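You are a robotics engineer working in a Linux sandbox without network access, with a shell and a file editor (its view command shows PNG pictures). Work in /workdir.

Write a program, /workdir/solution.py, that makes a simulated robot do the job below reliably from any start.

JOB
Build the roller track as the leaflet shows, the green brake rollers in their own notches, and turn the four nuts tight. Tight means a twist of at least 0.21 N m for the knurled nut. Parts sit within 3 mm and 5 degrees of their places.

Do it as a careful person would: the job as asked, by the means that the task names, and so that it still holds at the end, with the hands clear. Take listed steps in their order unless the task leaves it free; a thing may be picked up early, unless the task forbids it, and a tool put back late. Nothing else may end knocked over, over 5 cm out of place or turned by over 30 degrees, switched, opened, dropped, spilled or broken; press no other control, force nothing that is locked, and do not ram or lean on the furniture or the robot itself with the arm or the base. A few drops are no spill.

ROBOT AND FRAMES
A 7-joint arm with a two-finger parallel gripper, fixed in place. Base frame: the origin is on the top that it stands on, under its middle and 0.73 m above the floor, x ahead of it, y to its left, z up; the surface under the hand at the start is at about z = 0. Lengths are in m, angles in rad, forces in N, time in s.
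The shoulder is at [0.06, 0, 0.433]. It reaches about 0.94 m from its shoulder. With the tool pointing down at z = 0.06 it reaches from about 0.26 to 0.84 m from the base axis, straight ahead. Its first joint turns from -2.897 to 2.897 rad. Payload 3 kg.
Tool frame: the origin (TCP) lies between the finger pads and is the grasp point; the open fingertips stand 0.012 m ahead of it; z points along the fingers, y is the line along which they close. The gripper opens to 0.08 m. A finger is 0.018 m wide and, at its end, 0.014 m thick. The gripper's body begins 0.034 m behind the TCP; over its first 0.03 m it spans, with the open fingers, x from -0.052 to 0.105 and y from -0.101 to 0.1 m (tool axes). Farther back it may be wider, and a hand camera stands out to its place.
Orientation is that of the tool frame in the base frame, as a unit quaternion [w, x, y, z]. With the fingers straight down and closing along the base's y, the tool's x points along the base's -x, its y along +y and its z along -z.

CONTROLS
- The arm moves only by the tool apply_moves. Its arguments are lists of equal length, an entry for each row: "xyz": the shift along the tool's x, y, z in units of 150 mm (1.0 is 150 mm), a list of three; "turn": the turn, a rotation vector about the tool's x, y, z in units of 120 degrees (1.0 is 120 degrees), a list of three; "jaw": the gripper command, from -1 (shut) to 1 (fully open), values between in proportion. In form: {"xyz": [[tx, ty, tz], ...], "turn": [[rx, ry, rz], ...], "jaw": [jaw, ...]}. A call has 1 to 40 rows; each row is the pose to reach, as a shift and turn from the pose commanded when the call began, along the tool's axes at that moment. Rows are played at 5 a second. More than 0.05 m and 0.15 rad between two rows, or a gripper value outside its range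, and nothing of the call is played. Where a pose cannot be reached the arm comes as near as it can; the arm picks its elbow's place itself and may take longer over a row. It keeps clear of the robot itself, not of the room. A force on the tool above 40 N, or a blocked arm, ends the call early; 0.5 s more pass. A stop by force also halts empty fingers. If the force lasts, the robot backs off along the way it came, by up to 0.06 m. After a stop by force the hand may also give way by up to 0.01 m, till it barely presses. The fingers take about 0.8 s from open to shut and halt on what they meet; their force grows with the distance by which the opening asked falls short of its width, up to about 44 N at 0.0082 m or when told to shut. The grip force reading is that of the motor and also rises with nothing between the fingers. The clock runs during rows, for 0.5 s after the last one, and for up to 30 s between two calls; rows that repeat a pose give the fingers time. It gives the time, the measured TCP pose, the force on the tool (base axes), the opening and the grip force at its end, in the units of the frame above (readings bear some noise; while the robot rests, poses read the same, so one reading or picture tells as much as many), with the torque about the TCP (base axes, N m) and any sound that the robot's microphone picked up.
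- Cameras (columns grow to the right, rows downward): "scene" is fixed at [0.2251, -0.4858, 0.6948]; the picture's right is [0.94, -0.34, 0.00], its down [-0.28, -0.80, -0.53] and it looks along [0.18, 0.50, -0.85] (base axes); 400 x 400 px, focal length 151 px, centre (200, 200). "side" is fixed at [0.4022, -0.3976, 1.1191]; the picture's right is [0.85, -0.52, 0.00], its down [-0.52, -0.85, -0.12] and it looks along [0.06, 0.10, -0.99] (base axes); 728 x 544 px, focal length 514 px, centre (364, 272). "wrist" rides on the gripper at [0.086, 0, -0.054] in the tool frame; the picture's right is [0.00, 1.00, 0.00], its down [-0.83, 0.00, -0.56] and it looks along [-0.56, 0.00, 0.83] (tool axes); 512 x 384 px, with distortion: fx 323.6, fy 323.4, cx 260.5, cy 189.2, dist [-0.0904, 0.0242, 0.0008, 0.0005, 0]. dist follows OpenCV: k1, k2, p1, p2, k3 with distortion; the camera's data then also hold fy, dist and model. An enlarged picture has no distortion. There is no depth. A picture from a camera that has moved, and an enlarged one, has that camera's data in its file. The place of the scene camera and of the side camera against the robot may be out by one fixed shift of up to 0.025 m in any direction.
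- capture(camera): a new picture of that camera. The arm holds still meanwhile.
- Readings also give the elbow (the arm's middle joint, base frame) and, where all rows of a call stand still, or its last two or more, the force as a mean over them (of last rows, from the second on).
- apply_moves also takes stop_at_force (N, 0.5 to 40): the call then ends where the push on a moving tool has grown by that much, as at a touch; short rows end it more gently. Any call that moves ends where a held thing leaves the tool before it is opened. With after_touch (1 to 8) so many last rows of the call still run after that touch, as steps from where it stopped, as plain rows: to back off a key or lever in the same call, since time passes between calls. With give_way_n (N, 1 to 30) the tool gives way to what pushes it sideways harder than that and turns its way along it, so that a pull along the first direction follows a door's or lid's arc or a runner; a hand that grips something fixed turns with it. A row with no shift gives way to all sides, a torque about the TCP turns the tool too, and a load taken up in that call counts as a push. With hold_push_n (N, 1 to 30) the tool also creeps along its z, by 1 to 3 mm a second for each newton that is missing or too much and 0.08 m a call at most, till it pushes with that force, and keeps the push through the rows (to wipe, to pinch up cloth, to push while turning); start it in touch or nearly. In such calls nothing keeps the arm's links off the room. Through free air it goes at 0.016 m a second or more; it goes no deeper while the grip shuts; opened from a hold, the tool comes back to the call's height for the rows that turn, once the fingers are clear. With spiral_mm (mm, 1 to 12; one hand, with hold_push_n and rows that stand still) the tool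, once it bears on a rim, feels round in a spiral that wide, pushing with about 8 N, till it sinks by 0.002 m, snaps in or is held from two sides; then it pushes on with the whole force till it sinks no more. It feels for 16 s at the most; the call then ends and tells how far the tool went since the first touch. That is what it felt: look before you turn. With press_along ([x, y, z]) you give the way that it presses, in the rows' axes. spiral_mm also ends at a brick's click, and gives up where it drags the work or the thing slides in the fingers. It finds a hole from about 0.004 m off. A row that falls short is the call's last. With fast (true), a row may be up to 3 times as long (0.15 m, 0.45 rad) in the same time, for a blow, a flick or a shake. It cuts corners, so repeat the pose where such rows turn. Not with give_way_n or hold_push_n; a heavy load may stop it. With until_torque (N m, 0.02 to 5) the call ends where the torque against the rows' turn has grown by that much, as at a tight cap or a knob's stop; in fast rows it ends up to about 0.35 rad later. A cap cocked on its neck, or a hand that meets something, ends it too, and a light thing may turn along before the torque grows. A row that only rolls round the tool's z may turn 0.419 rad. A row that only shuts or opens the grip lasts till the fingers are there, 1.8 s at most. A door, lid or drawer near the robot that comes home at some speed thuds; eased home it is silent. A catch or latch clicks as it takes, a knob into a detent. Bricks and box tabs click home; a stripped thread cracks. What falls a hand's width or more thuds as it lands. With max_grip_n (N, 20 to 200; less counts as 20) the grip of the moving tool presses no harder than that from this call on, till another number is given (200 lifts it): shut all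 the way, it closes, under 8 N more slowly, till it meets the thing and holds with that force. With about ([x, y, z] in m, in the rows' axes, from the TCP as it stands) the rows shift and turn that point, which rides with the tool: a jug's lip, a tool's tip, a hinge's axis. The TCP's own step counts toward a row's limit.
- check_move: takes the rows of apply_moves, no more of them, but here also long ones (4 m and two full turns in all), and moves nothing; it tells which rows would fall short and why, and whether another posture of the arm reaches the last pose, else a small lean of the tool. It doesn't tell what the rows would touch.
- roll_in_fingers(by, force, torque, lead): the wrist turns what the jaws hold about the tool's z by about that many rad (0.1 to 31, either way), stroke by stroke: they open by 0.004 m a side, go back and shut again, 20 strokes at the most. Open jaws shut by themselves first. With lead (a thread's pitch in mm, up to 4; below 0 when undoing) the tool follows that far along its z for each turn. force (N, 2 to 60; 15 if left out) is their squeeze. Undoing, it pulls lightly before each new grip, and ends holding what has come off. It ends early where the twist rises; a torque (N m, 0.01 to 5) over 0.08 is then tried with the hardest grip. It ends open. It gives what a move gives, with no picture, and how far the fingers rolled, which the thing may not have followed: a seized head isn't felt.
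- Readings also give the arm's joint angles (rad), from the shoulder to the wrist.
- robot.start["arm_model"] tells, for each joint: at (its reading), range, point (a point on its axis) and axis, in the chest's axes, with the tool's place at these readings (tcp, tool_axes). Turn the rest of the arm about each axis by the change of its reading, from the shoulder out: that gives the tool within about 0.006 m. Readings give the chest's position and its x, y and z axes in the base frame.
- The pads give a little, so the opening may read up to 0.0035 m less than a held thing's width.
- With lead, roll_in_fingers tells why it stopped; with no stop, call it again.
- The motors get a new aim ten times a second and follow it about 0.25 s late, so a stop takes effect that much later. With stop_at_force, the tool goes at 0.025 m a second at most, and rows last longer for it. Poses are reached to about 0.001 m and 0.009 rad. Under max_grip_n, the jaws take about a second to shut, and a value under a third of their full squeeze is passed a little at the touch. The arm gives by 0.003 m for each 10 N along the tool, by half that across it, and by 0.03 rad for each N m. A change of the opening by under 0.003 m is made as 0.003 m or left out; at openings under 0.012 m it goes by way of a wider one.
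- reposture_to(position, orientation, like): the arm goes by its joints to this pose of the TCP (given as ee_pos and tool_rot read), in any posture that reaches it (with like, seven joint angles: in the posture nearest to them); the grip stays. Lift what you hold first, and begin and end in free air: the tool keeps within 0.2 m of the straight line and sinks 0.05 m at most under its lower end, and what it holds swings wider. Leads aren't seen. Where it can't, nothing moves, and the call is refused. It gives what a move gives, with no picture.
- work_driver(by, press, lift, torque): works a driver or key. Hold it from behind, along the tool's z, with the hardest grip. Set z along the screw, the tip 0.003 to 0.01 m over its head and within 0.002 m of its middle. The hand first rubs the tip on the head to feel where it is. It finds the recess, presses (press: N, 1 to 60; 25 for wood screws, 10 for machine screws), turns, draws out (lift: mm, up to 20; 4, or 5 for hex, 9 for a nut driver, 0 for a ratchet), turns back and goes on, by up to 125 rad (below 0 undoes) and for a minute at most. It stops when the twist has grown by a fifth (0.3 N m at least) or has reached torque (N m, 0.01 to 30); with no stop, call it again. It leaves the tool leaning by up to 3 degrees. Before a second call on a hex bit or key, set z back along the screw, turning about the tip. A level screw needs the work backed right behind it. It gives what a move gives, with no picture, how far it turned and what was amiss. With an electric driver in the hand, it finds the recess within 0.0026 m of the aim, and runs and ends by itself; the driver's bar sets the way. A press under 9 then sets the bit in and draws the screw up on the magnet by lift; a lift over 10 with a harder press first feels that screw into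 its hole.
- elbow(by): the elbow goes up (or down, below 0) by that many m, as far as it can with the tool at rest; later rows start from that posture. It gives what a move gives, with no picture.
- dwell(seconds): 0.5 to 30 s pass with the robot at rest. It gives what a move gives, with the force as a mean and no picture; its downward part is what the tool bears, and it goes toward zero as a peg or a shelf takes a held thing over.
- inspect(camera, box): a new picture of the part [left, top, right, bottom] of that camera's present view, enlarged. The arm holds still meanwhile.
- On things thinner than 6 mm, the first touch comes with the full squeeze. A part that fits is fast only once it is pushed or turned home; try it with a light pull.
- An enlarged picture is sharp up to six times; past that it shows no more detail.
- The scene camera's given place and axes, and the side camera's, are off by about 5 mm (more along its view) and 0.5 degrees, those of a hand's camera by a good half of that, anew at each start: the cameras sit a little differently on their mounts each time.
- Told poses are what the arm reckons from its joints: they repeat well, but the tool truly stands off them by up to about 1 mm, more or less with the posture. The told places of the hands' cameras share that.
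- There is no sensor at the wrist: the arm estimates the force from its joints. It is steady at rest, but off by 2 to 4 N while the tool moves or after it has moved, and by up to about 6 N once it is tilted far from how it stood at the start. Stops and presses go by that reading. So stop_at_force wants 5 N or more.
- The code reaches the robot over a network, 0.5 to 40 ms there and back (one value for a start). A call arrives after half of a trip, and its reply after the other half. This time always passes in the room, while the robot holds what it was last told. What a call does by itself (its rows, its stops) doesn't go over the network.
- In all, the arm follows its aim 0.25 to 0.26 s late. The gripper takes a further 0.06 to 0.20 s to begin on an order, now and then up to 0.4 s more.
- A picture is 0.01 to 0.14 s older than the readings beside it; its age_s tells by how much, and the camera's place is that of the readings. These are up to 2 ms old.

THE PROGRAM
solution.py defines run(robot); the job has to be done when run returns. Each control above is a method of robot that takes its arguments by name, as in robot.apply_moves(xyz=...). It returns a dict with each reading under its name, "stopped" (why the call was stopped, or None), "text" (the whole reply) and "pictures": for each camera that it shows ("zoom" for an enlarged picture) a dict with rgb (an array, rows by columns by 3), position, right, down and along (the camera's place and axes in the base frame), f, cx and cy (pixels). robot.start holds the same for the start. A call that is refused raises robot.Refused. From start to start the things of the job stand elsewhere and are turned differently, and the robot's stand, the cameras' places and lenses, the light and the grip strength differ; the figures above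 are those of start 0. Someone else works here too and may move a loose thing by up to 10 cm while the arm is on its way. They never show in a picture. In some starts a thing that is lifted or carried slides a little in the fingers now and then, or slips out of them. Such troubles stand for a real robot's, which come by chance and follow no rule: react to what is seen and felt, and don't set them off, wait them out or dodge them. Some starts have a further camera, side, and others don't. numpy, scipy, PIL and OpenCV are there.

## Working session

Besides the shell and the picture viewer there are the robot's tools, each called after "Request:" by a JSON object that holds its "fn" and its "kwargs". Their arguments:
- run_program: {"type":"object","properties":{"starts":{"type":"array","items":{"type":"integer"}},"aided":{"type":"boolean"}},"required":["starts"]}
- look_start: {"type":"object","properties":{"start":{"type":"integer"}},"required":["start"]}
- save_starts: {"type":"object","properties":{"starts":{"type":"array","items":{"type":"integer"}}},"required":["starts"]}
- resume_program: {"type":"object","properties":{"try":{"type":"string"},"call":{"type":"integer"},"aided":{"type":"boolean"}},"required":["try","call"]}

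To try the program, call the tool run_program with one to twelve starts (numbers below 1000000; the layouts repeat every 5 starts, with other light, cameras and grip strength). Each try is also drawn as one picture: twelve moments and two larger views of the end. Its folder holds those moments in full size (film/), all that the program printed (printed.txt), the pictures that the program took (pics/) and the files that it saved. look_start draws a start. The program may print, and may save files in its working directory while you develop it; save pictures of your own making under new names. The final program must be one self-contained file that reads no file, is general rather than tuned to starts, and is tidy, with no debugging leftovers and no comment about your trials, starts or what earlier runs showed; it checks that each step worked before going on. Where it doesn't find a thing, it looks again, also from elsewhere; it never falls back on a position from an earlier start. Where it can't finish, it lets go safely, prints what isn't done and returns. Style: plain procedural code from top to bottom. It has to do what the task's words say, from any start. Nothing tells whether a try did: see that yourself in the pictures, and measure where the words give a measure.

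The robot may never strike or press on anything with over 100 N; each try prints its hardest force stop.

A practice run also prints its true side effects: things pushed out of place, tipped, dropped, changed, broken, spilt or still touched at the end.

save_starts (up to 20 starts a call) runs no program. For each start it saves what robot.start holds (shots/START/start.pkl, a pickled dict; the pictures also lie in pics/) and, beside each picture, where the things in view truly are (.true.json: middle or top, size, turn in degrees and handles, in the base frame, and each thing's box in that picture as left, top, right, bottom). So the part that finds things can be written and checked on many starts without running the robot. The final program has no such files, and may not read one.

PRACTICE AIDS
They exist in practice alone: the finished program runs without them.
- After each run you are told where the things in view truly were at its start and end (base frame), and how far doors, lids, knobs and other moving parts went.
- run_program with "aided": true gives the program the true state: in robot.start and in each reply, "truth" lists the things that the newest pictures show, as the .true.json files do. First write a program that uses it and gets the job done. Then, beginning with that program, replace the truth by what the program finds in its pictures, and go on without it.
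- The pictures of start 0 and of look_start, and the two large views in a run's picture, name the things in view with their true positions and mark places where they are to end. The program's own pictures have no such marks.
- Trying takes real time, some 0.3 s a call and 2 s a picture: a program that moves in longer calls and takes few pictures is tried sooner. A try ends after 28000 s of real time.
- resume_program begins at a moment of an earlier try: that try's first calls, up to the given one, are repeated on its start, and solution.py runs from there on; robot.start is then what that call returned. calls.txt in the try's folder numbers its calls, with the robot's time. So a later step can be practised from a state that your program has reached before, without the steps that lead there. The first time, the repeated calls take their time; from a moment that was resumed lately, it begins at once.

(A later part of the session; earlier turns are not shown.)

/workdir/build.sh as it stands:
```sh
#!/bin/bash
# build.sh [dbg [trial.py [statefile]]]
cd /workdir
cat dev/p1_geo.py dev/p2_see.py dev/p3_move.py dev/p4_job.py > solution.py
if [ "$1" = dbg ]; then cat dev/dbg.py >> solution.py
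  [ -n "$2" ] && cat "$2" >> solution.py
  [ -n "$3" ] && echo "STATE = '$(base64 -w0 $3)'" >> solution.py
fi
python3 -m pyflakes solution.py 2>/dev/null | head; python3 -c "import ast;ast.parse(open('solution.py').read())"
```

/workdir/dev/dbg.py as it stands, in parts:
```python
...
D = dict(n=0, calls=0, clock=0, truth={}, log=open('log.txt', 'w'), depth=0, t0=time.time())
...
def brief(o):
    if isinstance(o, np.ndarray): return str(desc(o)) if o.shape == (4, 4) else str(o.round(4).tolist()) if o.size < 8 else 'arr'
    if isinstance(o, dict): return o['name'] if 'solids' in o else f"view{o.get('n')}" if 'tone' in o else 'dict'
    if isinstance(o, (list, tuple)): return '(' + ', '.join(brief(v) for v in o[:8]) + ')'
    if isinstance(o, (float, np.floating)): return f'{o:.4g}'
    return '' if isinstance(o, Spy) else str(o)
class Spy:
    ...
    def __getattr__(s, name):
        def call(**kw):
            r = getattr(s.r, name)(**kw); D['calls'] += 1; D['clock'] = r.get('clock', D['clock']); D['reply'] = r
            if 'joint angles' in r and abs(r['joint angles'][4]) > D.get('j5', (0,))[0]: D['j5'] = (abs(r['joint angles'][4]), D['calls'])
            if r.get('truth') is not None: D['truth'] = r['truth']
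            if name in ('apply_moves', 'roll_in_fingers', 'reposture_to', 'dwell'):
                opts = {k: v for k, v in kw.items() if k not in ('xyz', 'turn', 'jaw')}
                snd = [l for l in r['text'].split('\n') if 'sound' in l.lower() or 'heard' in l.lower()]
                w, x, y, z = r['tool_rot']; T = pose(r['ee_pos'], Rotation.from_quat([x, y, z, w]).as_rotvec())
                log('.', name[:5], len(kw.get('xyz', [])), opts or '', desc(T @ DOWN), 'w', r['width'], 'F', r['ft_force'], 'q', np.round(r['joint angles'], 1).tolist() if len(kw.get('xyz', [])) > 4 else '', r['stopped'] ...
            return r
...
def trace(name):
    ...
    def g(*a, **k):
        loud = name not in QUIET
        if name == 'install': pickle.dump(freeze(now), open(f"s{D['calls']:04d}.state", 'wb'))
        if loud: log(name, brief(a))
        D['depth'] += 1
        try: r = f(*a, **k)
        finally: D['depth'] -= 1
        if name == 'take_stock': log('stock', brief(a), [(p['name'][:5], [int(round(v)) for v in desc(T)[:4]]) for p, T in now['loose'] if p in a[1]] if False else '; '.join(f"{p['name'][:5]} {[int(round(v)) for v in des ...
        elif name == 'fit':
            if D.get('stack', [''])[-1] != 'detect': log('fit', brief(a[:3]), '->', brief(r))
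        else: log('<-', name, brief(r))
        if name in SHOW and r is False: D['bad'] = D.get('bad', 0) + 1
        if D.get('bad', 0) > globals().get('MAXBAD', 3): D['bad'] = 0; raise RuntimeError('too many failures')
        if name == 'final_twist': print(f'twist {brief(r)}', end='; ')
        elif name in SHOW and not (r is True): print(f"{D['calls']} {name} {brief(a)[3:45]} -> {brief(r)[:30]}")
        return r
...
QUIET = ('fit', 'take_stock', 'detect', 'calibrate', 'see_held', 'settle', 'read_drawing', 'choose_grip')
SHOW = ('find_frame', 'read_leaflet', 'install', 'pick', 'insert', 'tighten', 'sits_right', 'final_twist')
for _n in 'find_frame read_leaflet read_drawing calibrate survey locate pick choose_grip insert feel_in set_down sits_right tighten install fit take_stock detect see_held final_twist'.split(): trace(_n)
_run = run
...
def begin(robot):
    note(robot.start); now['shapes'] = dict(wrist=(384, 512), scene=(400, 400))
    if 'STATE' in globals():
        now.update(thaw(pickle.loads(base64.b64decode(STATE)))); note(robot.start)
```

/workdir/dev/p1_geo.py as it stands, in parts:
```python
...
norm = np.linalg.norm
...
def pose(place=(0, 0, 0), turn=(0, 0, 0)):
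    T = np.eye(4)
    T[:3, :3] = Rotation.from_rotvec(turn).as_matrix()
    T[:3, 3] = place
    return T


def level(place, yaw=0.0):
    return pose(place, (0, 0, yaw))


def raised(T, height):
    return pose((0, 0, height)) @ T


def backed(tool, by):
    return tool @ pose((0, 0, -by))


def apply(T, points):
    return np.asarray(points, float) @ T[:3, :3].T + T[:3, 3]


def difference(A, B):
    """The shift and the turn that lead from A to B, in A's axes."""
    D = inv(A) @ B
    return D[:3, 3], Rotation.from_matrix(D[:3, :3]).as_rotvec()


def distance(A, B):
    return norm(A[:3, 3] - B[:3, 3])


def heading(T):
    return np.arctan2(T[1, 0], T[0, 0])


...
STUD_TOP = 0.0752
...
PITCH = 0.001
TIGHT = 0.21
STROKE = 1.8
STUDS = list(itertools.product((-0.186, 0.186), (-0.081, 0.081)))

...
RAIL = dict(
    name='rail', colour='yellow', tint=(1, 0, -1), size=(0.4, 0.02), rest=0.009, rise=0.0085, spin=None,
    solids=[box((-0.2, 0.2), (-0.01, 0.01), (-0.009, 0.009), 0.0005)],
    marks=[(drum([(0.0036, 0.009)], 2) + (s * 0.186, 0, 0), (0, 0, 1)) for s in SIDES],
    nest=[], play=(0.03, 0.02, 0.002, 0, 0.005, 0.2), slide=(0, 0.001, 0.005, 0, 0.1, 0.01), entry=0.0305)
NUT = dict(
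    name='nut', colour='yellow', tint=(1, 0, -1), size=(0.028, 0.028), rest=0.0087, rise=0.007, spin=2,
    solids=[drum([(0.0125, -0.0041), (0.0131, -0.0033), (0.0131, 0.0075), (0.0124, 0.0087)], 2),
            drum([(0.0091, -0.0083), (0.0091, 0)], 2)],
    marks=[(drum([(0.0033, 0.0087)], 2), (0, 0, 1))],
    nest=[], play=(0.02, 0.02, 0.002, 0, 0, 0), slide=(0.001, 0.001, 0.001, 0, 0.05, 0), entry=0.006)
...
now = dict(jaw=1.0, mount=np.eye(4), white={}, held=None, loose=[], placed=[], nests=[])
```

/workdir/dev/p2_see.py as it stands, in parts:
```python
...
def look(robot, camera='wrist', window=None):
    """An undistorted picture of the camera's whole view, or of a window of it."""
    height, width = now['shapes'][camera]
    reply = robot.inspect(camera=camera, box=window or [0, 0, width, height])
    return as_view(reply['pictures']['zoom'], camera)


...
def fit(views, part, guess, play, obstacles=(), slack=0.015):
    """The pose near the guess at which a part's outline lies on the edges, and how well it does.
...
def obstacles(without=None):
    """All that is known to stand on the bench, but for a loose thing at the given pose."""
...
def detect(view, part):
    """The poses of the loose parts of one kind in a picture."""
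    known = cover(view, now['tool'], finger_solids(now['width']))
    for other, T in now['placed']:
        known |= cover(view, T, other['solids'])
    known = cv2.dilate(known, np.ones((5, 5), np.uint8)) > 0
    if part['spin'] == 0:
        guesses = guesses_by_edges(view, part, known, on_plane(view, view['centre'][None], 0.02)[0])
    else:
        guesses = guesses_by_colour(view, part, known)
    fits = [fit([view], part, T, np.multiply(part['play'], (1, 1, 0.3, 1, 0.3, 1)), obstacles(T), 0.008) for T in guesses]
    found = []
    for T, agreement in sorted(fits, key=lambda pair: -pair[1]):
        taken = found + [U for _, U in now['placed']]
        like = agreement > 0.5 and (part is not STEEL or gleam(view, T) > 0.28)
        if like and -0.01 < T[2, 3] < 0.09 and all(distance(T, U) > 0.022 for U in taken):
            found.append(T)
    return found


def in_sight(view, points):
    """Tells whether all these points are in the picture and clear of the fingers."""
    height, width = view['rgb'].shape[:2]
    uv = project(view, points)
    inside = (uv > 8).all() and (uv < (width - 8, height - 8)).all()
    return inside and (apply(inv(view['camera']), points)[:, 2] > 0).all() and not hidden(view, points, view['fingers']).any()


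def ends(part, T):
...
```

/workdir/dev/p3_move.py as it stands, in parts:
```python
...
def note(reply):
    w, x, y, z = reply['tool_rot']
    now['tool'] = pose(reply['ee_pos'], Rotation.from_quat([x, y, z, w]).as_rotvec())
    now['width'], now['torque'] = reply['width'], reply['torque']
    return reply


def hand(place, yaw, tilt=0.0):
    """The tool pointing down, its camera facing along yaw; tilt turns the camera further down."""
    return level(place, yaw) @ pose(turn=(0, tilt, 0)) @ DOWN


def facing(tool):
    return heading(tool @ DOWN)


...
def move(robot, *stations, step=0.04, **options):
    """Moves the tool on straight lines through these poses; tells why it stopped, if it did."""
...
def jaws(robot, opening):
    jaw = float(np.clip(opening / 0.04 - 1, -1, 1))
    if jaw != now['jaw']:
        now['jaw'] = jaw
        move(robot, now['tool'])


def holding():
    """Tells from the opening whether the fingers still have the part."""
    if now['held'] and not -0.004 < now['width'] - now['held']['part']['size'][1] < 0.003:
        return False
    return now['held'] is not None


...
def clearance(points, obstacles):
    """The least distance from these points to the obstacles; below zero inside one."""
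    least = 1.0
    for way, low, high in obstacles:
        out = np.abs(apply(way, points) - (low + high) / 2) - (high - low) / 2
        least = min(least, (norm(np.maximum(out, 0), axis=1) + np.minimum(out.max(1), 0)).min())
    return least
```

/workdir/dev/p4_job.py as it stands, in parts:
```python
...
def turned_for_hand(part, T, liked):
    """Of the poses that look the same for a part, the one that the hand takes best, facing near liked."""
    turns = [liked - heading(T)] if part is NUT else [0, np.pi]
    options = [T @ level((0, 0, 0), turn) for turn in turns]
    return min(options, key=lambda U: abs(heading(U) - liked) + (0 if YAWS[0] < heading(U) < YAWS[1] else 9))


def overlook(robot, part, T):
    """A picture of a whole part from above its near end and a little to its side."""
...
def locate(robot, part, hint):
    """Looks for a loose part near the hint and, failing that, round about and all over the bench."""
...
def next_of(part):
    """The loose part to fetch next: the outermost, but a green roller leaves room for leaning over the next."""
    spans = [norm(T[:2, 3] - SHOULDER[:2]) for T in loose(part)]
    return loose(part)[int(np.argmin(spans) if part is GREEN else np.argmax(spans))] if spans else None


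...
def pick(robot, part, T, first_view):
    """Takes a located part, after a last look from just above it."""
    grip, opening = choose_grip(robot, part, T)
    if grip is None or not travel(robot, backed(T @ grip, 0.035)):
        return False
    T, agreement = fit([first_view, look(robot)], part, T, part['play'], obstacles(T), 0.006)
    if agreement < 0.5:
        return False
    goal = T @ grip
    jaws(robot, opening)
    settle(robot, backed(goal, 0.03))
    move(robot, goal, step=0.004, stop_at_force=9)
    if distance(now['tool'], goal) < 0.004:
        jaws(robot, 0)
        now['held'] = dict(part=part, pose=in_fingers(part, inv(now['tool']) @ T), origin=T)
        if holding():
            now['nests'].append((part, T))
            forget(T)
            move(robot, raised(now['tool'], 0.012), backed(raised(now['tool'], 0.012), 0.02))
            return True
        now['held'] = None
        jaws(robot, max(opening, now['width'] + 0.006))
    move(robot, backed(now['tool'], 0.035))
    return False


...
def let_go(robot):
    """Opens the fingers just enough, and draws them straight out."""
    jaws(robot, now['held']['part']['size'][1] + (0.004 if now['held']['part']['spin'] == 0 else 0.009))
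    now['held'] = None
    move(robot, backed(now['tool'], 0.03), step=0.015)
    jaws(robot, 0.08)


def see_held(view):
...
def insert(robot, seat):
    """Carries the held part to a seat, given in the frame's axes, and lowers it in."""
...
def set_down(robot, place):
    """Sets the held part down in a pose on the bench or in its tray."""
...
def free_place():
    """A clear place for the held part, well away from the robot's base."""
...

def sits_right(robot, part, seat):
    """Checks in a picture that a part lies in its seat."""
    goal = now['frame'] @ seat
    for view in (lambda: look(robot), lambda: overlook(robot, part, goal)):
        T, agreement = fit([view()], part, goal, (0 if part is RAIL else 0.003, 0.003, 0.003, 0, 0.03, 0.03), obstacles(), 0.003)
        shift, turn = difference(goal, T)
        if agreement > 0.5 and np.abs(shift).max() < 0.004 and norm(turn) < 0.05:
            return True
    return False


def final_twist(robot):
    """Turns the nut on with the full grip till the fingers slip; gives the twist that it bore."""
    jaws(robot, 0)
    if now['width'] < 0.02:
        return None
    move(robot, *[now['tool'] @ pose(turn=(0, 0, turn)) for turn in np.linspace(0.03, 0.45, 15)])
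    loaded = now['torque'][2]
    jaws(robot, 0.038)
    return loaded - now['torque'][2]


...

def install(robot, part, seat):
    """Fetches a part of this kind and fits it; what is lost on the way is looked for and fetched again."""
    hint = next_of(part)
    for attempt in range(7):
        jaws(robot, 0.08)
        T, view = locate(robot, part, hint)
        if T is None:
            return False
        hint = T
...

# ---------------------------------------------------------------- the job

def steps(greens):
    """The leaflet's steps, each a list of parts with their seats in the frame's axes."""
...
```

```bash
cd /workdir
python3 - <<'E'
import re
def sub(f,a,b):
    s=open(f).read(); assert s.count(a)==1,(f,a,s.count(a)); open(f,'w').write(s.replace(a,b))
sub('dev/p1_geo.py',"STROKE = 1.8\n","SWING = 0.9  # how far the hand may turn either way over a stud, with the leaflet behind it\n")
sub('dev/p2_see.py','''        if like and -0.01 < T[2, 3] < 0.09 and all(distance(T, U) > 0.022 for U in taken):
            found.append(T)
    return found
''','''        if like and -0.01 < T[2, 3] < 0.09 and all(distance(T, U) > 0.022 for U in taken):
            found.append(T)
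    return found


def fit_resting(view, part, T):
    """Like fit, for a part that seems to lie level in its tray or on the bench; None if it doesn't."""
    for height in (part['rest'], -part['solids'][0][:, 2].min()):
        if abs(T[2, 3] - height) < 0.004 and abs(T[2, 0]) < 0.04:
            play = np.multiply(part['play'], (1, 1, 0, 1, 0, 1))
            return fit([view], part, level((*T[:2, 3], height), heading(T)), play, obstacles(T), 0.006)
    return None
''')
sub('dev/p4_job.py','''    T, agreement = fit([first_view, look(robot)], part, T, part['play'], obstacles(T), 0.006)
    if agreement < 0.5:
        return False
''','''    view, expected = look(robot), T
    T, agreement = fit_resting(view, part, T) or fit([first_view, view], part, T, part['play'], obstacles(T), 0.006)
    if agreement < (0.35 if distance(T, expected) < 0.004 else 0.6):
        return False
''')
s=open('dev/p4_job.py').read()
a=s.index('def final_twist'); b=s.index('def install')
s=s[:a]+'''def stroke_at(seat):
    """The hand's headings at both ends of a stroke; beside the end stop the fingers have room to one side only."""
    along, across = seat[:2, 3]
    if along < 0:
        return now['ahead'] + SWING, now['ahead'] - SWING
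    middle = now['ahead'] - np.sign(across) * (SWING / 2 + 0.05)
    return middle + SWING / 2, middle - SWING / 2


def tighten(robot, seat):
    """Runs the nut in the fingers down its stud till the twist has risen; tells whether it has."""
    axis = (now['frame'] @ seat)[:2, 3]
    top, lowest = now['tool'][2, 3], seat[2, 3] + NUT['rise']
    first, last = stroke_at(seat)
    now['held'] = None
    jaws(robot, 0.038)
    rolled, tight = 0.0, False
    for _ in range(int(75 / (first - last))):
        start = hand((*axis, max(lowest, top - PITCH * rolled / (2 * np.pi))), first)
        if move(robot, start) or distance(now['tool'], start) > 0.004:
            break
        reply = note(robot.roll_in_fingers(by=first - last, force=20, torque=1.3 * TIGHT, lead=1000 * PITCH))
        rolled += reply['fingers rolled']
        tight = 'twist' in (reply['stopped'] or '') and rolled > 30
        if tight or now['width'] < 0.02:
            break
    if tight:
        move(robot, start)
        jaws(robot, 0)
        move(robot, *[now['tool'] @ pose(turn=(0, 0, turn)) for turn in np.linspace(0.04, 0.4, 10)])
    jaws(robot, 0.038)
    move(robot, raised(now['tool'], 0.025), step=0.015)
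    jaws(robot, 0.08)
    return tight


'''+s[b:]
open('dev/p4_job.py','w').write(s)
E
grep -n "entry\|SEATED_NUT\|STUD_TOP" dev/p*.py | cut -c1-170
```

```text
dev/p1_geo.py:88:#   nest:  the piece of tray or holder that stands round it;  entry: how deep it goes into its place
dev/p1_geo.py:92:STUD_TOP = 0.0752
dev/p1_geo.py:95:SEATED_NUT = 0.071
dev/p1_geo.py:114:    play=(0.02, 0.02, 0.015, 0, 0.08, 0.2), slide=(0.005, 0.001, 0.005, 0, 0.1, 0.01), entry=0.013)
dev/p1_geo.py:123:    play=(0.02, 0.02, 0.005, 0.05, 0.03, 0.2), slide=(0.005, 0.001, 0.005, 0, 0.1, 0.01), entry=0.03)
dev/p1_geo.py:129:    nest=[], play=(0.03, 0.02, 0.002, 0, 0.005, 0.2), slide=(0, 0.001, 0.005, 0, 0.1, 0.01), entry=0.0305)
dev/p1_geo.py:136:    nest=[], play=(0.02, 0.02, 0.002, 0, 0, 0), slide=(0.001, 0.001, 0.001, 0, 0.05, 0), entry=0.006)
dev/p2_see.py:301:    studs = [box((x - 0.004, x + 0.004), (y - 0.004, y + 0.004), (0, STUD_TOP)) for x, y in STUDS]
dev/p4_job.py:247:        above = raised(goal, part['entry'] + 0.004)
dev/p4_job.py:372:    nuts = [(NUT, level((x, y, STUD_TOP + 0.0087 - NUT['entry']))) for x, y in STUDS]
```

```bash
cd /workdir; python3 - <<'E'
def sub(f,a,b):
    s=open(f).read(); assert s.count(a)==1,(f,a,s.count(a)); open(f,'w').write(s.replace(a,b))
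sub('dev/p1_geo.py',"SEATED_NUT = 0.071\nPITCH = 0.001\n","THREAD = 0.007  # how far a nut runs down its stud\nPITCH = 0.001\n")
s=open('dev/p4_job.py').read()
a=s.index('def sits_right'); b=s.index('def stroke_at')
s=s[:a]+'''def sits_right(robot, part, seat):
    """Checks in a picture, and failing that from farther off, that a part lies in its seat."""
    goal = now['frame'] @ seat
    play = (0.0005, 0.0005, 0.005, 0, 0, 0) if part is NUT else (0 if part is RAIL else 0.003, 0.003, 0.003, 0, 0.03, 0.03)
    for afar in (False, True):
        view = overlook(robot, part, goal) if afar else look(robot)
        others = [block for block in obstacles() if part is not NUT or clearance(goal[None, :3, 3], [block]) > 0]
        T, agreement = fit([view], part, goal, play, others, 0.003)
        shift, turn = difference(goal, T)
        if agreement > 0.5 and np.abs(shift).max() < (0.0025 if part is NUT else 0.004) and norm(turn) < 0.05:
            return True
    return False


'''+s[b:]
a=s.index('def tighten'); b=s.index('# ---------------------------------------------------------------- the job')
s=s[:a]+'''def tighten(robot, seat):
    """Runs a nut down its stud till the twist has twice risen past what is asked; tells whether it has."""
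    first, last = stroke_at(seat)
    start = hand(apply(now['frame'] @ seat, (0, 0, 0.008)), first)
    now['held'] = None
    jaws(robot, 0.038)
    felt = 0
    for _ in range(int(75 / (first - last))):
        if move(robot, start) or distance(now['tool'], start) > 0.004:
            break
        if felt == 2:
            jaws(robot, 0)
            move(robot, *[now['tool'] @ pose(turn=(0, 0, turn)) for turn in np.linspace(0.04, 0.4, 10)])
            jaws(robot, 0.038)
            break
        reply = note(robot.roll_in_fingers(by=first - last, force=20, torque=1.3 * TIGHT, lead=1000 * PITCH))
        felt += 'twist' in (reply['stopped'] or '')
        if now['width'] < 0.02:
            break
    move(robot, raised(now['tool'], 0.03), step=0.015)
    jaws(robot, 0.08)
    return felt == 2


def install(robot, part, seat):
    """Fetches a part of this kind and fits it; what is lost on the way is looked for and fetched again."""
    hint = next_of(part)
    for _ in range(8):
        jaws(robot, 0.08)
        hint, view = locate(robot, part, hint)
        if hint is None:
            return False
        if not pick(robot, part, hint, view):
            continue
        if part is NUT and now['held']['pose'][2, 2] > -0.98:
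            hint = set_down(robot, free_place())
        elif insert(robot, raised(seat, THREAD if part is NUT else 0)):
            if tighten(robot, seat) if part is NUT else let_go(robot):
                if sits_right(robot, part, seat):
                    now['placed'].append((part, now['frame'] @ seat))
                    return True
            hint = now['frame'] @ seat
        elif holding():
            set_down(robot, turned_for_hand(part, now['held']['origin'], facing(now['tool'])))
        else:
            hint = level((*now['tool'][:2, 3], part['rest']), facing(now['tool']))
            now['held'] = None
    return False


'''+s[b:]
s=s.replace("nuts = [(NUT, level((x, y, STUD_TOP + 0.0087 - NUT['entry']))) for x, y in STUDS]","nuts = [(NUT, level((x, y, 0.071))) for x, y in STUDS]")
s=s.replace('''    move(robot, backed(now['tool'], 0.03), step=0.015)
    jaws(robot, 0.08)
''','''    move(robot, backed(now['tool'], 0.03), step=0.015)
    jaws(robot, 0.08)
    return True
''')
open('dev/p4_job.py','w').write(s)
d=open('dev/dbg.py').read()
d=d.replace("""        if name == 'final_twist': print(f'twist {brief(r)}', end='; ')
        elif name in SHOW""","""        if name in SHOW""").replace(", 'final_twist')",")").replace(" final_twist'.split()","'.split()")
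d=d.replace("""            r = getattr(s.r, name)(**kw); D['calls'] += 1""","""            r = getattr(s.r, name)(**kw); D['calls'] += 1
            if 'left the tool' in str(r.get('stopped')): print(D['calls'], 'DROP', now['held'] and now['held']['part']['name'], r['ee_pos'])
            D['calls'] += 0""")
open('dev/dbg.py','w').write(d)
E
cat > dev/t_e.py <<'E'
def nutyaw(robot, seat, tag):
    look(robot); c = (now['frame'] @ seat)[:3, 3]
    t = min(D['truth'], key=lambda t: norm(np.array(t['centre']) - c)); print(tag, t['name'], t['centre'], t.get('yaw'), {k: v for k, v in t.items() if k not in ('name','centre','yaw','size','box','foot_top_z')})
_jaws = jaws
def jaws(robot, opening):
    if D['stack'][-1] == 'tighten' and opening == 0: nutyaw(robot, D['seat'], 'before')
    _jaws(robot, opening)
def trial(robot):
    begin(robot); D['stack'] = ['']
    todo = steps([1, 4])[len(now['placed']):]
    while todo:
        D['seat'] = todo[0][1]
        if not install(robot, *todo[0]): break
        nutyaw(robot, todo.pop(0)[1], 'after')
    print('left', len(todo))
E
./build.sh dbg dev/t_e.py runs/028_start14/s0412.state; sed -n 410,414p runs/028_start14/calls.txt | cut -c1-150
```

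```text
410 973.5 s apply_moves
411 974.5 s apply_moves
412 975.6 s apply_moves
413 979.6 s apply_moves
414 979.6 s inspect
```

Request:
{"fn": "resume_program", "kwargs": {"try": "028_start14", "call": 412, "aided": true}}

```text
start 14: the program ran to its end; ended at 1939 s after 261 calls; force stops 0; side effects: none; picture: runs/029_start14/film.png
truly, at the start (base frame, m): steel roller middle [0.213, -0.208, 0.026], turned 0.0 degrees; steel roller middle [0.783, -0.208, 0.026], turned 0.0 degrees; steel roller middle [0.121, -0.208, 0.026], turned 0.0 degrees; green brake roller middle [0.829, -0.208, 0.026], turned 0.0 degrees; steel roller middle [0.737, -0.208, 0.026], turned 0.0 degrees; steel roller middle [0.075, -0.208, 0.026], turned 0.0 degrees; green brake roller middle [0.875, -0.208, 0.026], turned 0.0 degrees; steel roller middle [0.167, -0.208, 0.026], turned 0.0 degrees; end stop middle [-0.045, -0.25, 0.038], turned 0.0 degrees; guide rail middle [0.321, -0.403, 0.009], turned 2.0 degrees; guide rail middle [0.726, -0.335, 0.009], turned 4.0 degrees; knurled nut middle [0.011, -0.324, 0.009], turned -121.0 degrees; knurled nut middle [0.101, -0.341, 0.009], turned -99.0 degrees; knurled nut middle [0.024, -0.266, 0.009], turned -79.0 degrees; knurled nut middle [0.008, -0.17, 0.009], turned -89.0 degrees; track leaflet middle [0.53, 0.041, 0.133], turned -9.0 degrees
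truly, at the end (base frame, m): steel roller middle [0.398, -0.204, 0.036], turned 0.0 degrees; steel roller middle [0.314, -0.204, 0.036], turned 0.0 degrees; steel roller middle [0.524, -0.205, 0.036], turned 0.0 degrees; green brake roller middle [0.441, -0.206, 0.036], turned 0.0 degrees; steel roller middle [0.356, -0.205, 0.036], turned 0.0 degrees; steel roller middle [0.609, -0.205, 0.036], turned 0.0 degrees; green brake roller middle [0.566, -0.205, 0.036], turned 0.0 degrees; steel roller middle [0.482, -0.205, 0.036], turned 0.0 degrees; end stop middle [0.639, -0.205, 0.048], turned 0.0 degrees; guide rail middle [0.476, -0.286, 0.054], turned 0.0 degrees; guide rail middle [0.476, -0.124, 0.054], turned 0.0 degrees; knurled nut middle [0.289, -0.124, 0.071], turned -131.0 degrees; knurled nut middle [0.289, -0.286, 0.071], turned -87.0 degrees; knurled nut middle [0.661, -0.286, 0.071], turned -35.0 degrees; knurled nut middle [0.661, -0.124, 0.071], turned -98.0 degrees; track leaflet middle [0.53, 0.041, 0.133], turned -9.0 degrees
before knurled nut [0.661, -0.286, 0.071] -26.0 {'tilt': 0}
after knurled nut [0.661, -0.286, 0.071] -35.0 {'tilt': 0}
before knurled nut [0.661, -0.124, 0.071] -97.0 {'tilt': 0}
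after knurled nut [0.661, -0.124, 0.071] -98.0 {'tilt': 0}
left 0
clock 1938.6 calls 261 views 15 real 1693 j5 (1.047, 132)
```

```bash
cd /workdir; python3 - <<'E'
def sub(f,a,b):
    s=open(f).read(); assert s.count(a)==1,(f,a,s.count(a)); open(f,'w').write(s.replace(a,b))
s=open('dev/p4_job.py').read()
a=s.index('def tighten'); b=s.index('def install')
s=s[:a]+'''def spin(robot, stroke):
    """One quick stroke with a light grip, for a nut that still runs freely."""
    turns = np.linspace(0, stroke, 2 + int(stroke / 0.4)).tolist()
    rows = [(turn, 0.023) for turn in turns + turns[-1:]] + [(turn, 0.036) for turn in turns[::-1] + turns[:1]]
    return note(robot.apply_moves(xyz=[[0, 0, 0]] * len(rows), jaw=[jaw_for(opening) for _, opening in rows],
                                  turn=[[0, 0, turn / np.radians(120)] for turn, _ in rows]))


def tighten(robot, seat):
    """Runs a nut down its stud till the twist has twice risen past what is asked; tells whether it has."""
    first, last = stroke_at(seat)
    start = hand(apply(now['frame'] @ seat, (0, 0, 0.008)), first)
    now['held'] = None
    jaws(robot, 0.036)
    felt = 0
    for turned in np.arange(0, 75, first - last):
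        move(robot, start)
        if felt == 2 or distance(now['tool'], start) > 0.004:
            break
        if turned < 0.77 * 2 * np.pi * THREAD / PITCH:
            spin(robot, first - last)
            continue
        reply = note(robot.roll_in_fingers(by=first - last, force=20, torque=1.3 * TIGHT, lead=1000 * PITCH))
        felt += 'twist' in (reply['stopped'] or '')
        if now['width'] < 0.02:
            break
    if felt == 2:
        jaws(robot, 0)
        move(robot, *[now['tool'] @ pose(turn=(0, 0, turn)) for turn in np.linspace(0.04, 0.4, 10)])
        jaws(robot, 0.036)
    move(robot, raised(now['tool'], 0.03), step=0.015)
    jaws(robot, 0.08)
    return felt == 2


'''+s[b:]
open('dev/p4_job.py','w').write(s)
sub('dev/p3_move.py','''def jaws(robot, opening):
    jaw = float(np.clip(opening / 0.04 - 1, -1, 1))
    if jaw != now['jaw']:
        now['jaw'] = jaw
''','''def jaw_for(opening):
    return float(np.clip(opening / 0.04 - 1, -1, 1))


def jaws(robot, opening):
    if jaw_for(opening) != now['jaw']:
        now['jaw'] = jaw_for(opening)
''')
E
./build.sh dbg
```

```text
(no output)
```

Request:
{"fn": "run_program", "kwargs": {"starts": [21,22,23,24,25,26,27,28], "aided": true}}

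```text
start 21: the program ran to its end; ended at 369 s after 257 calls; force stops 0; side effects: none; picture: runs/030_start21/film.png
truly, at the start (base frame, m): steel roller middle [0.213, -0.208, 0.026], turned 0.0 degrees; steel roller middle [0.783, -0.208, 0.026], turned 0.0 degrees; steel roller middle [0.121, -0.208, 0.026], turned 0.0 degrees; green brake roller middle [0.829, -0.208, 0.026], turned 0.0 degrees; steel roller middle [0.737, -0.208, 0.026], turned 0.0 degrees; steel roller middle [0.075, -0.208, 0.026], turned 0.0 degrees; green brake roller middle [0.875, -0.208, 0.026], turned 0.0 degrees; steel roller middle [0.167, -0.208, 0.026], turned 0.0 degrees; end stop middle [-0.045, -0.25, 0.038], turned 0.0 degrees; guide rail middle [0.377, -0.415, 0.009], turned 1.0 degrees; guide rail middle [0.644, -0.357, 0.009], turned 5.0 degrees; knurled nut middle [0.155, -0.348, 0.009], turned -115.0 degrees; knurled nut middle [0.067, -0.37, 0.009], turned -63.0 degrees; knurled nut middle [0.021, -0.286, 0.009], turned -83.0 degrees; knurled nut middle [-0.002, -0.151, 0.009], turned -66.0 degrees
truly, at the end (base frame, m): steel roller middle [0.399, -0.205, 0.036], turned 0.0 degrees; steel roller middle [0.314, -0.204, 0.036], turned 0.0 degrees; steel roller middle [0.525, -0.205, 0.036], turned 0.0 degrees; green brake roller middle [0.441, -0.204, 0.036], turned 0.0 degrees; steel roller middle [0.356, -0.204, 0.036], turned 0.0 degrees; steel roller middle [0.609, -0.205, 0.036], turned 0.0 degrees; green brake roller middle [0.566, -0.205, 0.037], turned 0.0 degrees; steel roller middle [0.482, -0.205, 0.037], turned 0.0 degrees; end stop middle [0.639, -0.202, 0.055], turned 0.0 degrees; guide rail middle [0.377, -0.415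, 0.009], turned 1.0 degrees; guide rail middle [0.474, -0.114, 0.054], turned 3.0 degrees; knurled nut middle [0.155, -0.348, 0.009], turned -115.0 degrees; knurled nut middle [0.067, -0.37, 0.009], turned -63.0 degrees; knurled nut middle [0.021, -0.286, 0.009], turned -83.0 degrees; knurled nut middle [-0.002, -0.151, 0.009], turned -66.0 degrees; track leaflet middle [0.419, 0.028, 0.133], turned -5.0 degrees
20 read_leaflet  -> (1, 4)
249 sits_right rail, [0.0, 81.0, 54.0, 0.0, 0.0, 0.0]) -> False
253 pick rail, [562.1, -119.0, 9.0, 2.9, -0.0, 0.0] -> False
255 pick rail, [559.0, -117.8, 9.0, 2.8, -0.0, -0.0 -> False
RuntimeError: too many failures
clock 368.8 calls 257 views 59 real 427 j5 (2.477, 191)

start 22: the program ran to its end; ended at 1621 s after 684 calls; force stops 0; side effects: track nut10 is still touched; track nut11 is still touched; picture: runs/030_start22/film.png
truly, at the start (base frame, m): steel roller middle [0.213, -0.208, 0.026], turned 0.0 degrees; steel roller middle [0.783, -0.208, 0.026], turned 0.0 degrees; steel roller middle [0.121, -0.208, 0.026], turned 0.0 degrees; green brake roller middle [0.829, -0.208, 0.026], turned 0.0 degrees; steel roller middle [0.737, -0.208, 0.026], turned 0.0 degrees; steel roller middle [0.075, -0.208, 0.026], turned 0.0 degrees; green brake roller middle [0.875, -0.208, 0.026], turned 0.0 degrees; steel roller middle [0.167, -0.208, 0.026], turned 0.0 degrees; end stop middle [-0.045, -0.25, 0.038], turned 0.0 degrees; guide rail middle [0.256, -0.392, 0.009], turned 13.0 degrees; guide rail middle [0.726, -0.342, 0.009], turned -2.0 degrees; knurled nut middle [0.018, -0.32, 0.009], turned -85.0 degrees; knurled nut middle [0.015, -0.374, 0.009], turned -110.0 degrees; knurled nut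 middle [0.015, -0.255, 0.009], turned -73.0 degrees; knurled nut middle [0.011, -0.156, 0.009], turned -111.0 degrees
truly, at the end (base frame, m): steel roller middle [0.399, -0.204, 0.036], turned 0.0 degrees; steel roller middle [0.356, -0.204, 0.037], turned 0.0 degrees; steel roller middle [0.525, -0.205, 0.036], turned 0.0 degrees; green brake roller middle [0.44, -0.205, 0.036], turned 0.0 degrees; steel roller middle [0.314, -0.204, 0.036], turned 0.0 degrees; steel roller middle [0.609, -0.205, 0.036], turned 0.0 degrees; green brake roller middle [0.566, -0.205, 0.037], turned 0.0 degrees; steel roller middle [0.483, -0.205, 0.036], turned 0.0 degrees; end stop middle [0.639, -0.204, 0.048], turned 0.0 degrees; guide rail middle [0.474, -0.286, 0.054], turned 0.0 degrees; guide rail middle [0.475, -0.124, 0.054], turned 0.0 degrees; knurled nut middle [0.289, -0.124, 0.071], turned -83.0 degrees; knurled nut middle [0.289, -0.286, 0.071], turned -110.0 degrees; knurled nut middle [0.661, -0.286, 0.071], turned -78.0 degrees; knurled nut middle [0.661, -0.288, 0.089], turned -51.0 degrees; track leaflet middle [0.572, 0.057, 0.133], turned -5.0 degrees
16 read_leaflet  -> (1, 4)
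32 DROP steel roller [0.7835, -0.2087, 0.0622]
33 insert [-159.4, 0.0, 36.0, 90.0, 0.0, 0.0]) -> False
593 sits_right nut, [186.0, -81.0, 71.0, 0.0, 0.0, 0.0]) -> False
646 insert [186.0, -81.0, 78.0, 0.0, 0.0, 0.0]) -> False
RuntimeError: too many failures
clock 1621.0 calls 684 views 88 real 2212 j5 (2.468, 199)

start 23: the program ran to its end; ended at 543 s after 424 calls; force stops 23, the hardest at 51 N; side effects: track nut01 is still touched; picture: runs/030_start23/film.png
truly, at the start (base frame, m): steel roller middle [0.213, -0.208, 0.026], turned 0.0 degrees; steel roller middle [0.783, -0.208, 0.026], turned 0.0 degrees; steel roller middle [0.121, -0.208, 0.026], turned 0.0 degrees; green brake roller middle [0.829, -0.208, 0.026], turned 0.0 degrees; steel roller middle [0.737, -0.208, 0.026], turned 0.0 degrees; steel roller middle [0.075, -0.208, 0.026], turned 0.0 degrees; green brake roller middle [0.875, -0.208, 0.026], turned 0.0 degrees; steel roller middle [0.167, -0.208, 0.026], turned 0.0 degrees; end stop middle [-0.045, -0.25, 0.038], turned 0.0 degrees; guide rail middle [0.254, -0.381, 0.009], turned 9.0 degrees; guide rail middle [0.689, -0.389, 0.009], turned 13.0 degrees; knurled nut middle [0.02, -0.406, 0.009], turned -85.0 degrees; knurled nut middle [-0.005, -0.29, 0.009], turned -92.0 degrees; knurled nut middle [0.023, -0.207, 0.009], turned -111.0 degrees; knurled nut middle [0.009, -0.142, 0.009], turned -52.0 degrees
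truly, at the end (base frame, m): steel roller middle [0.398, -0.205, 0.036], turned 0.0 degrees; steel roller middle [0.314, -0.204, 0.036], turned 0.0 degrees; steel roller middle [0.525, -0.205, 0.036], turned 0.0 degrees; green brake roller middle [0.44, -0.204, 0.037], turned 0.0 degrees; steel roller middle [0.356, -0.204, 0.037], turned 0.0 degrees; steel roller middle [0.609, -0.205, 0.036], turned 0.0 degrees; green brake roller middle [0.566, -0.205, 0.036], turned 0.0 degrees; steel roller middle [0.482, -0.205, 0.036], turned 0.0 degrees; end stop middle [0.639, -0.206, 0.048], turned 0.0 degrees; guide rail middle [0.474, -0.286, 0.054], turned 0.0 degrees; guide rail middle [0.476, -0.124, 0.054], turned 0.0 degrees; knurled nut middle [0.289, -0.286, 0.078], turned -69.0 degrees; knurled nut middle [0.289, -0.288, 0.095], turned 137.0 degrees; knurled nut middle [0.023, -0.207, 0.009], turned -111.0 degrees; knurled nut middle [0.009, -0.142, 0.009], turned -52.0 degrees; track leaflet middle [0.399, 0.074, 0.133], turned 8.0 degrees
15 read_leaflet  -> (1, 4)
285 tighten [-186.0, -81.0, 71.0, 0.0, 0.0, 0.0]) -> False
326 insert [-186.0, -81.0, 78.0, 0.0, 0.0, 0.0]) -> False
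377 insert [-186.0, -81.0, 78.0, 0.0, 0.0, 0.0]) -> False
RuntimeError: too many failures
clock 542.8 calls 424 views 81 real 666 j5 (2.417, 184)

start 24: the program ran to its end; ended at 277 s after 225 calls; force stops 0; side effects: none; picture: runs/030_start24/film.png
truly, at the start (base frame, m): steel roller middle [0.213, -0.208, 0.026], turned 0.0 degrees; steel roller middle [0.783, -0.208, 0.026], turned 0.0 degrees; steel roller middle [0.121, -0.208, 0.026], turned 0.0 degrees; green brake roller middle [0.829, -0.208, 0.026], turned 0.0 degrees; steel roller middle [0.737, -0.208, 0.026], turned 0.0 degrees; steel roller middle [0.075, -0.208, 0.026], turned 0.0 degrees; green brake roller middle [0.875, -0.208, 0.026], turned 0.0 degrees; steel roller middle [0.167, -0.208, 0.026], turned 0.0 degrees; end stop middle [-0.045, -0.25, 0.038], turned 0.0 degrees; guide rail middle [0.321, -0.403, 0.009], turned 2.0 degrees; guide rail middle [0.726, -0.335, 0.009], turned 4.0 degrees; knurled nut middle [0.011, -0.324, 0.009], turned -121.0 degrees; knurled nut middle [0.101, -0.341, 0.009], turned -99.0 degrees; knurled nut middle [0.024, -0.266, 0.009], turned -79.0 degrees; knurled nut middle [0.008, -0.17, 0.009], turned -89.0 degrees; track leaflet middle [0.53, 0.041, 0.133], turned -9.0 degrees
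truly, at the end (base frame, m): steel roller middle [0.398, -0.205, 0.036], turned 0.0 degrees; steel roller middle [0.314, -0.205, 0.036], turned 0.0 degrees; steel roller middle [0.525, -0.205, 0.036], turned 0.0 degrees; green brake roller middle [0.44, -0.205, 0.036], turned 0.0 degrees; steel roller middle [0.356, -0.205, 0.036], turned 0.0 degrees; steel roller middle [0.075, -0.208, 0.026], turned 0.0 degrees; green brake roller middle [0.567, -0.204, 0.036], turned 0.0 degrees; steel roller middle [0.483, -0.205, 0.036], turned 0.0 degrees; end stop middle [-0.045, -0.25, 0.038], turned 0.0 degrees; guide rail middle [0.321, -0.403, 0.009], turned 2.0 degrees; guide rail middle [0.726, -0.335, 0.009], turned 4.0 degrees; knurled nut middle [0.011, -0.324, 0.009], turned -121.0 degrees; knurled nut middle [0.101, -0.341, 0.009], turned -99.0 degrees; knurled nut middle [0.024, -0.266, 0.009], turned -79.0 degrees; knurled nut middle [0.008, -0.17, 0.009], turned -89.0 degrees
15 read_leaflet  -> (1, 4)
110 DROP steel roller [0.1704, -0.2126, 0.065]
110 insert [8.1, 0.0, 36.0, 90.0, 0.0, 0.0]) -> False
199 pick steel roller, [75.2, -209.1, 26.2, 89.9, - -> False
211 pick steel roller, [75.0, -208.6, 26.1, 90.0, - -> False
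RuntimeError: too many failures
clock 276.6 calls 225 views 48 real 297 j5 (1.077, 20)

start 25: the program ran to its end; ended at 1507 s after 687 calls; force stops 0; side effects: track nut10 is still touched; track nut11 is still touched; picture: runs/030_start25/film.png
truly, at the start (base frame, m): steel roller middle [0.213, -0.208, 0.026], turned 0.0 degrees; steel roller middle [0.783, -0.208, 0.026], turned 0.0 degrees; steel roller middle [0.121, -0.208, 0.026], turned 0.0 degrees; green brake roller middle [0.829, -0.208, 0.026], turned 0.0 degrees; steel roller middle [0.737, -0.208, 0.026], turned 0.0 degrees; steel roller middle [0.075, -0.208, 0.026], turned 0.0 degrees; green brake roller middle [0.875, -0.208, 0.026], turned 0.0 degrees; steel roller middle [0.167, -0.208, 0.026], turned 0.0 degrees; end stop middle [-0.045, -0.25, 0.038], turned 0.0 degrees; guide rail middle [0.331, -0.405, 0.009], turned 6.0 degrees; guide rail middle [0.637, -0.343, 0.009], turned -1.0 degrees; knurled nut middle [-0.02, -0.379, 0.009], turned -91.0 degrees; knurled nut middle [0.08, -0.354, 0.009], turned -57.0 degrees; knurled nut middle [0.024, -0.289, 0.009], turned -117.0 degrees; knurled nut middle [0.006, -0.226, 0.009], turned -89.0 degrees; track leaflet middle [0.439, 0.022, 0.133], turned -1.0 degrees
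truly, at the end (base frame, m): steel roller middle [0.398, -0.204, 0.036], turned 0.0 degrees; steel roller middle [0.314, -0.204, 0.037], turned 0.0 degrees; steel roller middle [0.524, -0.205, 0.036], turned 0.0 degrees; green brake roller middle [0.441, -0.207, 0.036], turned 0.0 degrees; steel roller middle [0.357, -0.204, 0.036], turned 0.0 degrees; steel roller middle [0.609, -0.204, 0.036], turned 0.0 degrees; green brake roller middle [0.566, -0.207, 0.037], turned 0.0 degrees; steel roller middle [0.483, -0.204, 0.036], turned 0.0 degrees; end stop middle [0.639, -0.204, 0.048], turned 0.0 degrees; guide rail middle [0.474, -0.287, 0.054], turned 0.0 degrees; guide rail middle [0.475, -0.125, 0.054], turned 0.0 degrees; knurled nut middle [0.289, -0.286, 0.071], turned -93.0 degrees; knurled nut middle [0.289, -0.124, 0.071], turned -57.0 degrees; knurled nut middle [0.661, -0.286, 0.071], turned -96.0 degrees; knurled nut middle [0.66, -0.289, 0.089], turned -4.0 degrees; red lead middle [1.016, -0.316, 0.003]
15 read_leaflet  -> (1, 4)
579 sits_right nut, [186.0, -81.0, 71.0, 0.0, 0.0, 0.0]) -> False
614 insert [186.0, -81.0, 78.0, 0.0, 0.0, 0.0]) -> False
629 pick nut, [5.3, -227.1, 8.7, 53.7, 0.0, 0.0], v -> False
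RuntimeError: too many failures
clock 1506.8 calls 687 views 90 real 2088 j5 (2.407, 191)

start 26: the program ran to its end; ended at 1542 s after 682 calls; force stops 0; side effects: track nut11 is still touched; picture: runs/030_start26/film.png
truly, at the start (base frame, m): steel roller middle [0.213, -0.208, 0.026], turned 0.0 degrees; steel roller middle [0.783, -0.208, 0.026], turned 0.0 degrees; steel roller middle [0.121, -0.208, 0.026], turned 0.0 degrees; green brake roller middle [0.829, -0.208, 0.026], turned 0.0 degrees; steel roller middle [0.737, -0.208, 0.026], turned 0.0 degrees; steel roller middle [0.075, -0.208, 0.026], turned 0.0 degrees; green brake roller middle [0.875, -0.208, 0.026], turned 0.0 degrees; steel roller middle [0.167, -0.208, 0.026], turned 0.0 degrees; end stop middle [-0.045, -0.25, 0.038], turned 0.0 degrees; guide rail middle [0.377, -0.415, 0.009], turned 1.0 degrees; guide rail middle [0.644, -0.357, 0.009], turned 5.0 degrees; knurled nut middle [0.155, -0.348, 0.009], turned -115.0 degrees; knurled nut middle [0.067, -0.37, 0.009], turned -63.0 degrees; knurled nut middle [0.021, -0.286, 0.009], turned -83.0 degrees; knurled nut middle [-0.002, -0.151, 0.009], turned -66.0 degrees; track leaflet middle [0.419, 0.027, 0.133], turned -5.0 degrees
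truly, at the end (base frame, m): steel roller middle [0.399, -0.205, 0.036], turned 0.0 degrees; steel roller middle [0.314, -0.205, 0.036], turned 0.0 degrees; steel roller middle [0.524, -0.204, 0.036], turned 0.0 degrees; green brake roller middle [0.441, -0.207, 0.036], turned 0.0 degrees; steel roller middle [0.356, -0.204, 0.036], turned 0.0 degrees; steel roller middle [0.609, -0.204, 0.036], turned 0.0 degrees; green brake roller middle [0.566, -0.207, 0.036], turned 0.0 degrees; steel roller middle [0.482, -0.205, 0.037], turned 0.0 degrees; end stop middle [0.639, -0.204, 0.048], turned 0.0 degrees; guide rail middle [0.475, -0.287, 0.054], turned 0.0 degrees; guide rail middle [0.476, -0.124, 0.054], turned 0.0 degrees; knurled nut middle [0.289, -0.124, 0.071], turned -121.0 degrees; knurled nut middle [0.289, -0.286, 0.071], turned -78.0 degrees; knurled nut middle [0.661, -0.286, 0.071], turned -49.0 degrees; knurled nut middle [0.661, -0.288, 0.088], turned 6.0 degrees; red lead middle [1.016, -0.316, 0.003]
16 read_leaflet  -> (1, 4)
548 sits_right nut, [186.0, -81.0, 71.0, 0.0, 0.0, 0.0]) -> False
600 insert [186.0, -81.0, 78.0, 0.0, 0.0, 0.0]) -> False
644 insert [186.0, -81.0, 78.0, 0.0, 0.0, 0.0]) -> False
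RuntimeError: too many failures
clock 1541.6 calls 682 views 89 real 2163 j5 (2.391, 184)

start 27: the program ran to its end; ended at 1084 s after 474 calls; force stops 4, the hardest at 40 N; side effects: track nut00 is still touched; picture: runs/030_start27/film.png
truly, at the start (base frame, m): steel roller middle [0.213, -0.208, 0.026], turned 0.0 degrees; steel roller middle [0.783, -0.208, 0.026], turned 0.0 degrees; steel roller middle [0.121, -0.208, 0.026], turned 0.0 degrees; green brake roller middle [0.829, -0.208, 0.026], turned 0.0 degrees; steel roller middle [0.737, -0.208, 0.026], turned 0.0 degrees; steel roller middle [0.075, -0.208, 0.026], turned 0.0 degrees; green brake roller middle [0.875, -0.208, 0.026], turned 0.0 degrees; steel roller middle [0.167, -0.208, 0.026], turned 0.0 degrees; end stop middle [-0.045, -0.25, 0.038], turned 0.0 degrees; guide rail middle [0.256, -0.392, 0.009], turned 13.0 degrees; guide rail middle [0.726, -0.342, 0.009], turned -2.0 degrees; knurled nut middle [0.018, -0.32, 0.009], turned -85.0 degrees; knurled nut middle [0.015, -0.374, 0.009], turned -110.0 degrees; knurled nut middle [0.015, -0.255, 0.009], turned -73.0 degrees; knurled nut middle [0.011, -0.156, 0.009], turned -111.0 degrees
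truly, at the end (base frame, m): steel roller middle [0.398, -0.204, 0.036], turned 0.0 degrees; steel roller middle [0.316, -0.205, 0.036], turned 0.0 degrees; steel roller middle [0.524, -0.205, 0.037], turned 0.0 degrees; green brake roller middle [0.441, -0.205, 0.036], turned 0.0 degrees; steel roller middle [0.356, -0.205, 0.037], turned 0.0 degrees; steel roller middle [0.61, -0.204, 0.036], turned 0.0 degrees; green brake roller middle [0.567, -0.204, 0.036], turned 0.0 degrees; steel roller middle [0.482, -0.205, 0.036], turned 0.0 degrees; end stop middle [0.639, -0.206, 0.048], turned 0.0 degrees; guide rail middle [0.475, -0.286, 0.054], turned 0.0 degrees; guide rail middle [0.475, -0.124, 0.054], turned 0.0 degrees; knurled nut middle [0.29, -0.287, 0.088], turned -23.0 degrees; knurled nut middle [0.289, -0.286, 0.071], turned -122.0 degrees; knurled nut middle [0.015, -0.255, 0.009], turned -73.0 degrees; knurled nut middle [0.011, -0.156, 0.009], turned -111.0 degrees; track leaflet middle [0.572, 0.057, 0.133], turned -5.0 degrees
16 read_leaflet  -> (1, 4)
365 tighten [-186.0, -81.0, 71.0, 0.0, 0.0, 0.0]) -> False
402 insert [-186.0, -81.0, 78.0, 0.0, 0.0, 0.0]) -> False
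438 insert [-186.0, -81.0, 78.0, 0.0, 0.0, 0.0]) -> False
RuntimeError: too many failures
clock 1084.4 calls 474 views 77 real 1554 j5 (2.416, 193)

start 28: the program ran to its end; ended at 1063 s after 538 calls; force stops 1, the hardest at 40 N; side effects: none; picture: runs/030_start28/film.png
truly, at the start (base frame, m): steel roller middle [0.213, -0.208, 0.026], turned 0.0 degrees; steel roller middle [0.783, -0.208, 0.026], turned 0.0 degrees; steel roller middle [0.121, -0.208, 0.026], turned 0.0 degrees; green brake roller middle [0.829, -0.208, 0.026], turned 0.0 degrees; steel roller middle [0.737, -0.208, 0.026], turned 0.0 degrees; steel roller middle [0.075, -0.208, 0.026], turned 0.0 degrees; green brake roller middle [0.875, -0.208, 0.026], turned 0.0 degrees; steel roller middle [0.167, -0.208, 0.026], turned 0.0 degrees; end stop middle [-0.045, -0.25, 0.038], turned 0.0 degrees; guide rail middle [0.254, -0.381, 0.009], turned 9.0 degrees; guide rail middle [0.689, -0.389, 0.009], turned 13.0 degrees; knurled nut middle [0.02, -0.406, 0.009], turned -85.0 degrees; knurled nut middle [-0.005, -0.29, 0.009], turned -92.0 degrees; knurled nut middle [0.023, -0.207, 0.009], turned -111.0 degrees; knurled nut middle [0.009, -0.142, 0.009], turned -52.0 degrees; track leaflet middle [0.399, 0.074, 0.133], turned 8.0 degrees
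truly, at the end (base frame, m): steel roller middle [0.399, -0.205, 0.036], turned 0.0 degrees; steel roller middle [0.315, -0.205, 0.036], turned 0.0 degrees; steel roller middle [0.525, -0.206, 0.036], turned 0.0 degrees; green brake roller middle [0.44, -0.206, 0.037], turned 0.0 degrees; steel roller middle [0.356, -0.205, 0.036], turned 0.0 degrees; steel roller middle [0.609, -0.205, 0.036], turned 0.0 degrees; green brake roller middle [0.566, -0.205, 0.036], turned 0.0 degrees; steel roller middle [0.482, -0.204, 0.036], turned 0.0 degrees; end stop middle [0.639, -0.205, 0.048], turned 0.0 degrees; guide rail middle [0.475, -0.287, 0.054], turned 0.0 degrees; guide rail middle [0.474, -0.124, 0.054], turned 0.0 degrees; knurled nut middle [0.289, -0.286, 0.071], turned -89.0 degrees; knurled nut middle [0.289, -0.124, 0.071], turned -46.0 degrees; knurled nut middle [0.661, -0.286, 0.071], turned -120.0 degrees; knurled nut middle [-0.048, -0.166, 0.009], turned -50.0 degrees; orange t-shirt middle [-0.487, -0.144, 0.002], its own corners (two of the hem, then the upper outer ends) [[-0.592, -0.409, 0.002], [-0.269, -0.328, 0.002], [-0.269, 0.029, 0.003], [-0.759, -0.094, 0.003]], the middle of its top edge [-0.536, 0.053, 0.002], 100% lying open
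15 read_leaflet  -> (1, 4)
521 sits_right nut, [186.0, -81.0, 71.0, 0.0, 0.0, 0.0]) -> False
530 pick nut, [8.9, -142.3, 8.7, 50.4, 0.0, 0.0], v -> False
536 pick nut, [-48.3, -166.1, 8.7, 56.7, 0.0, 0.0], -> False
RuntimeError: too many failures
clock 1062.6 calls 538 views 83 real 1257 j5 (2.313, 406)
```

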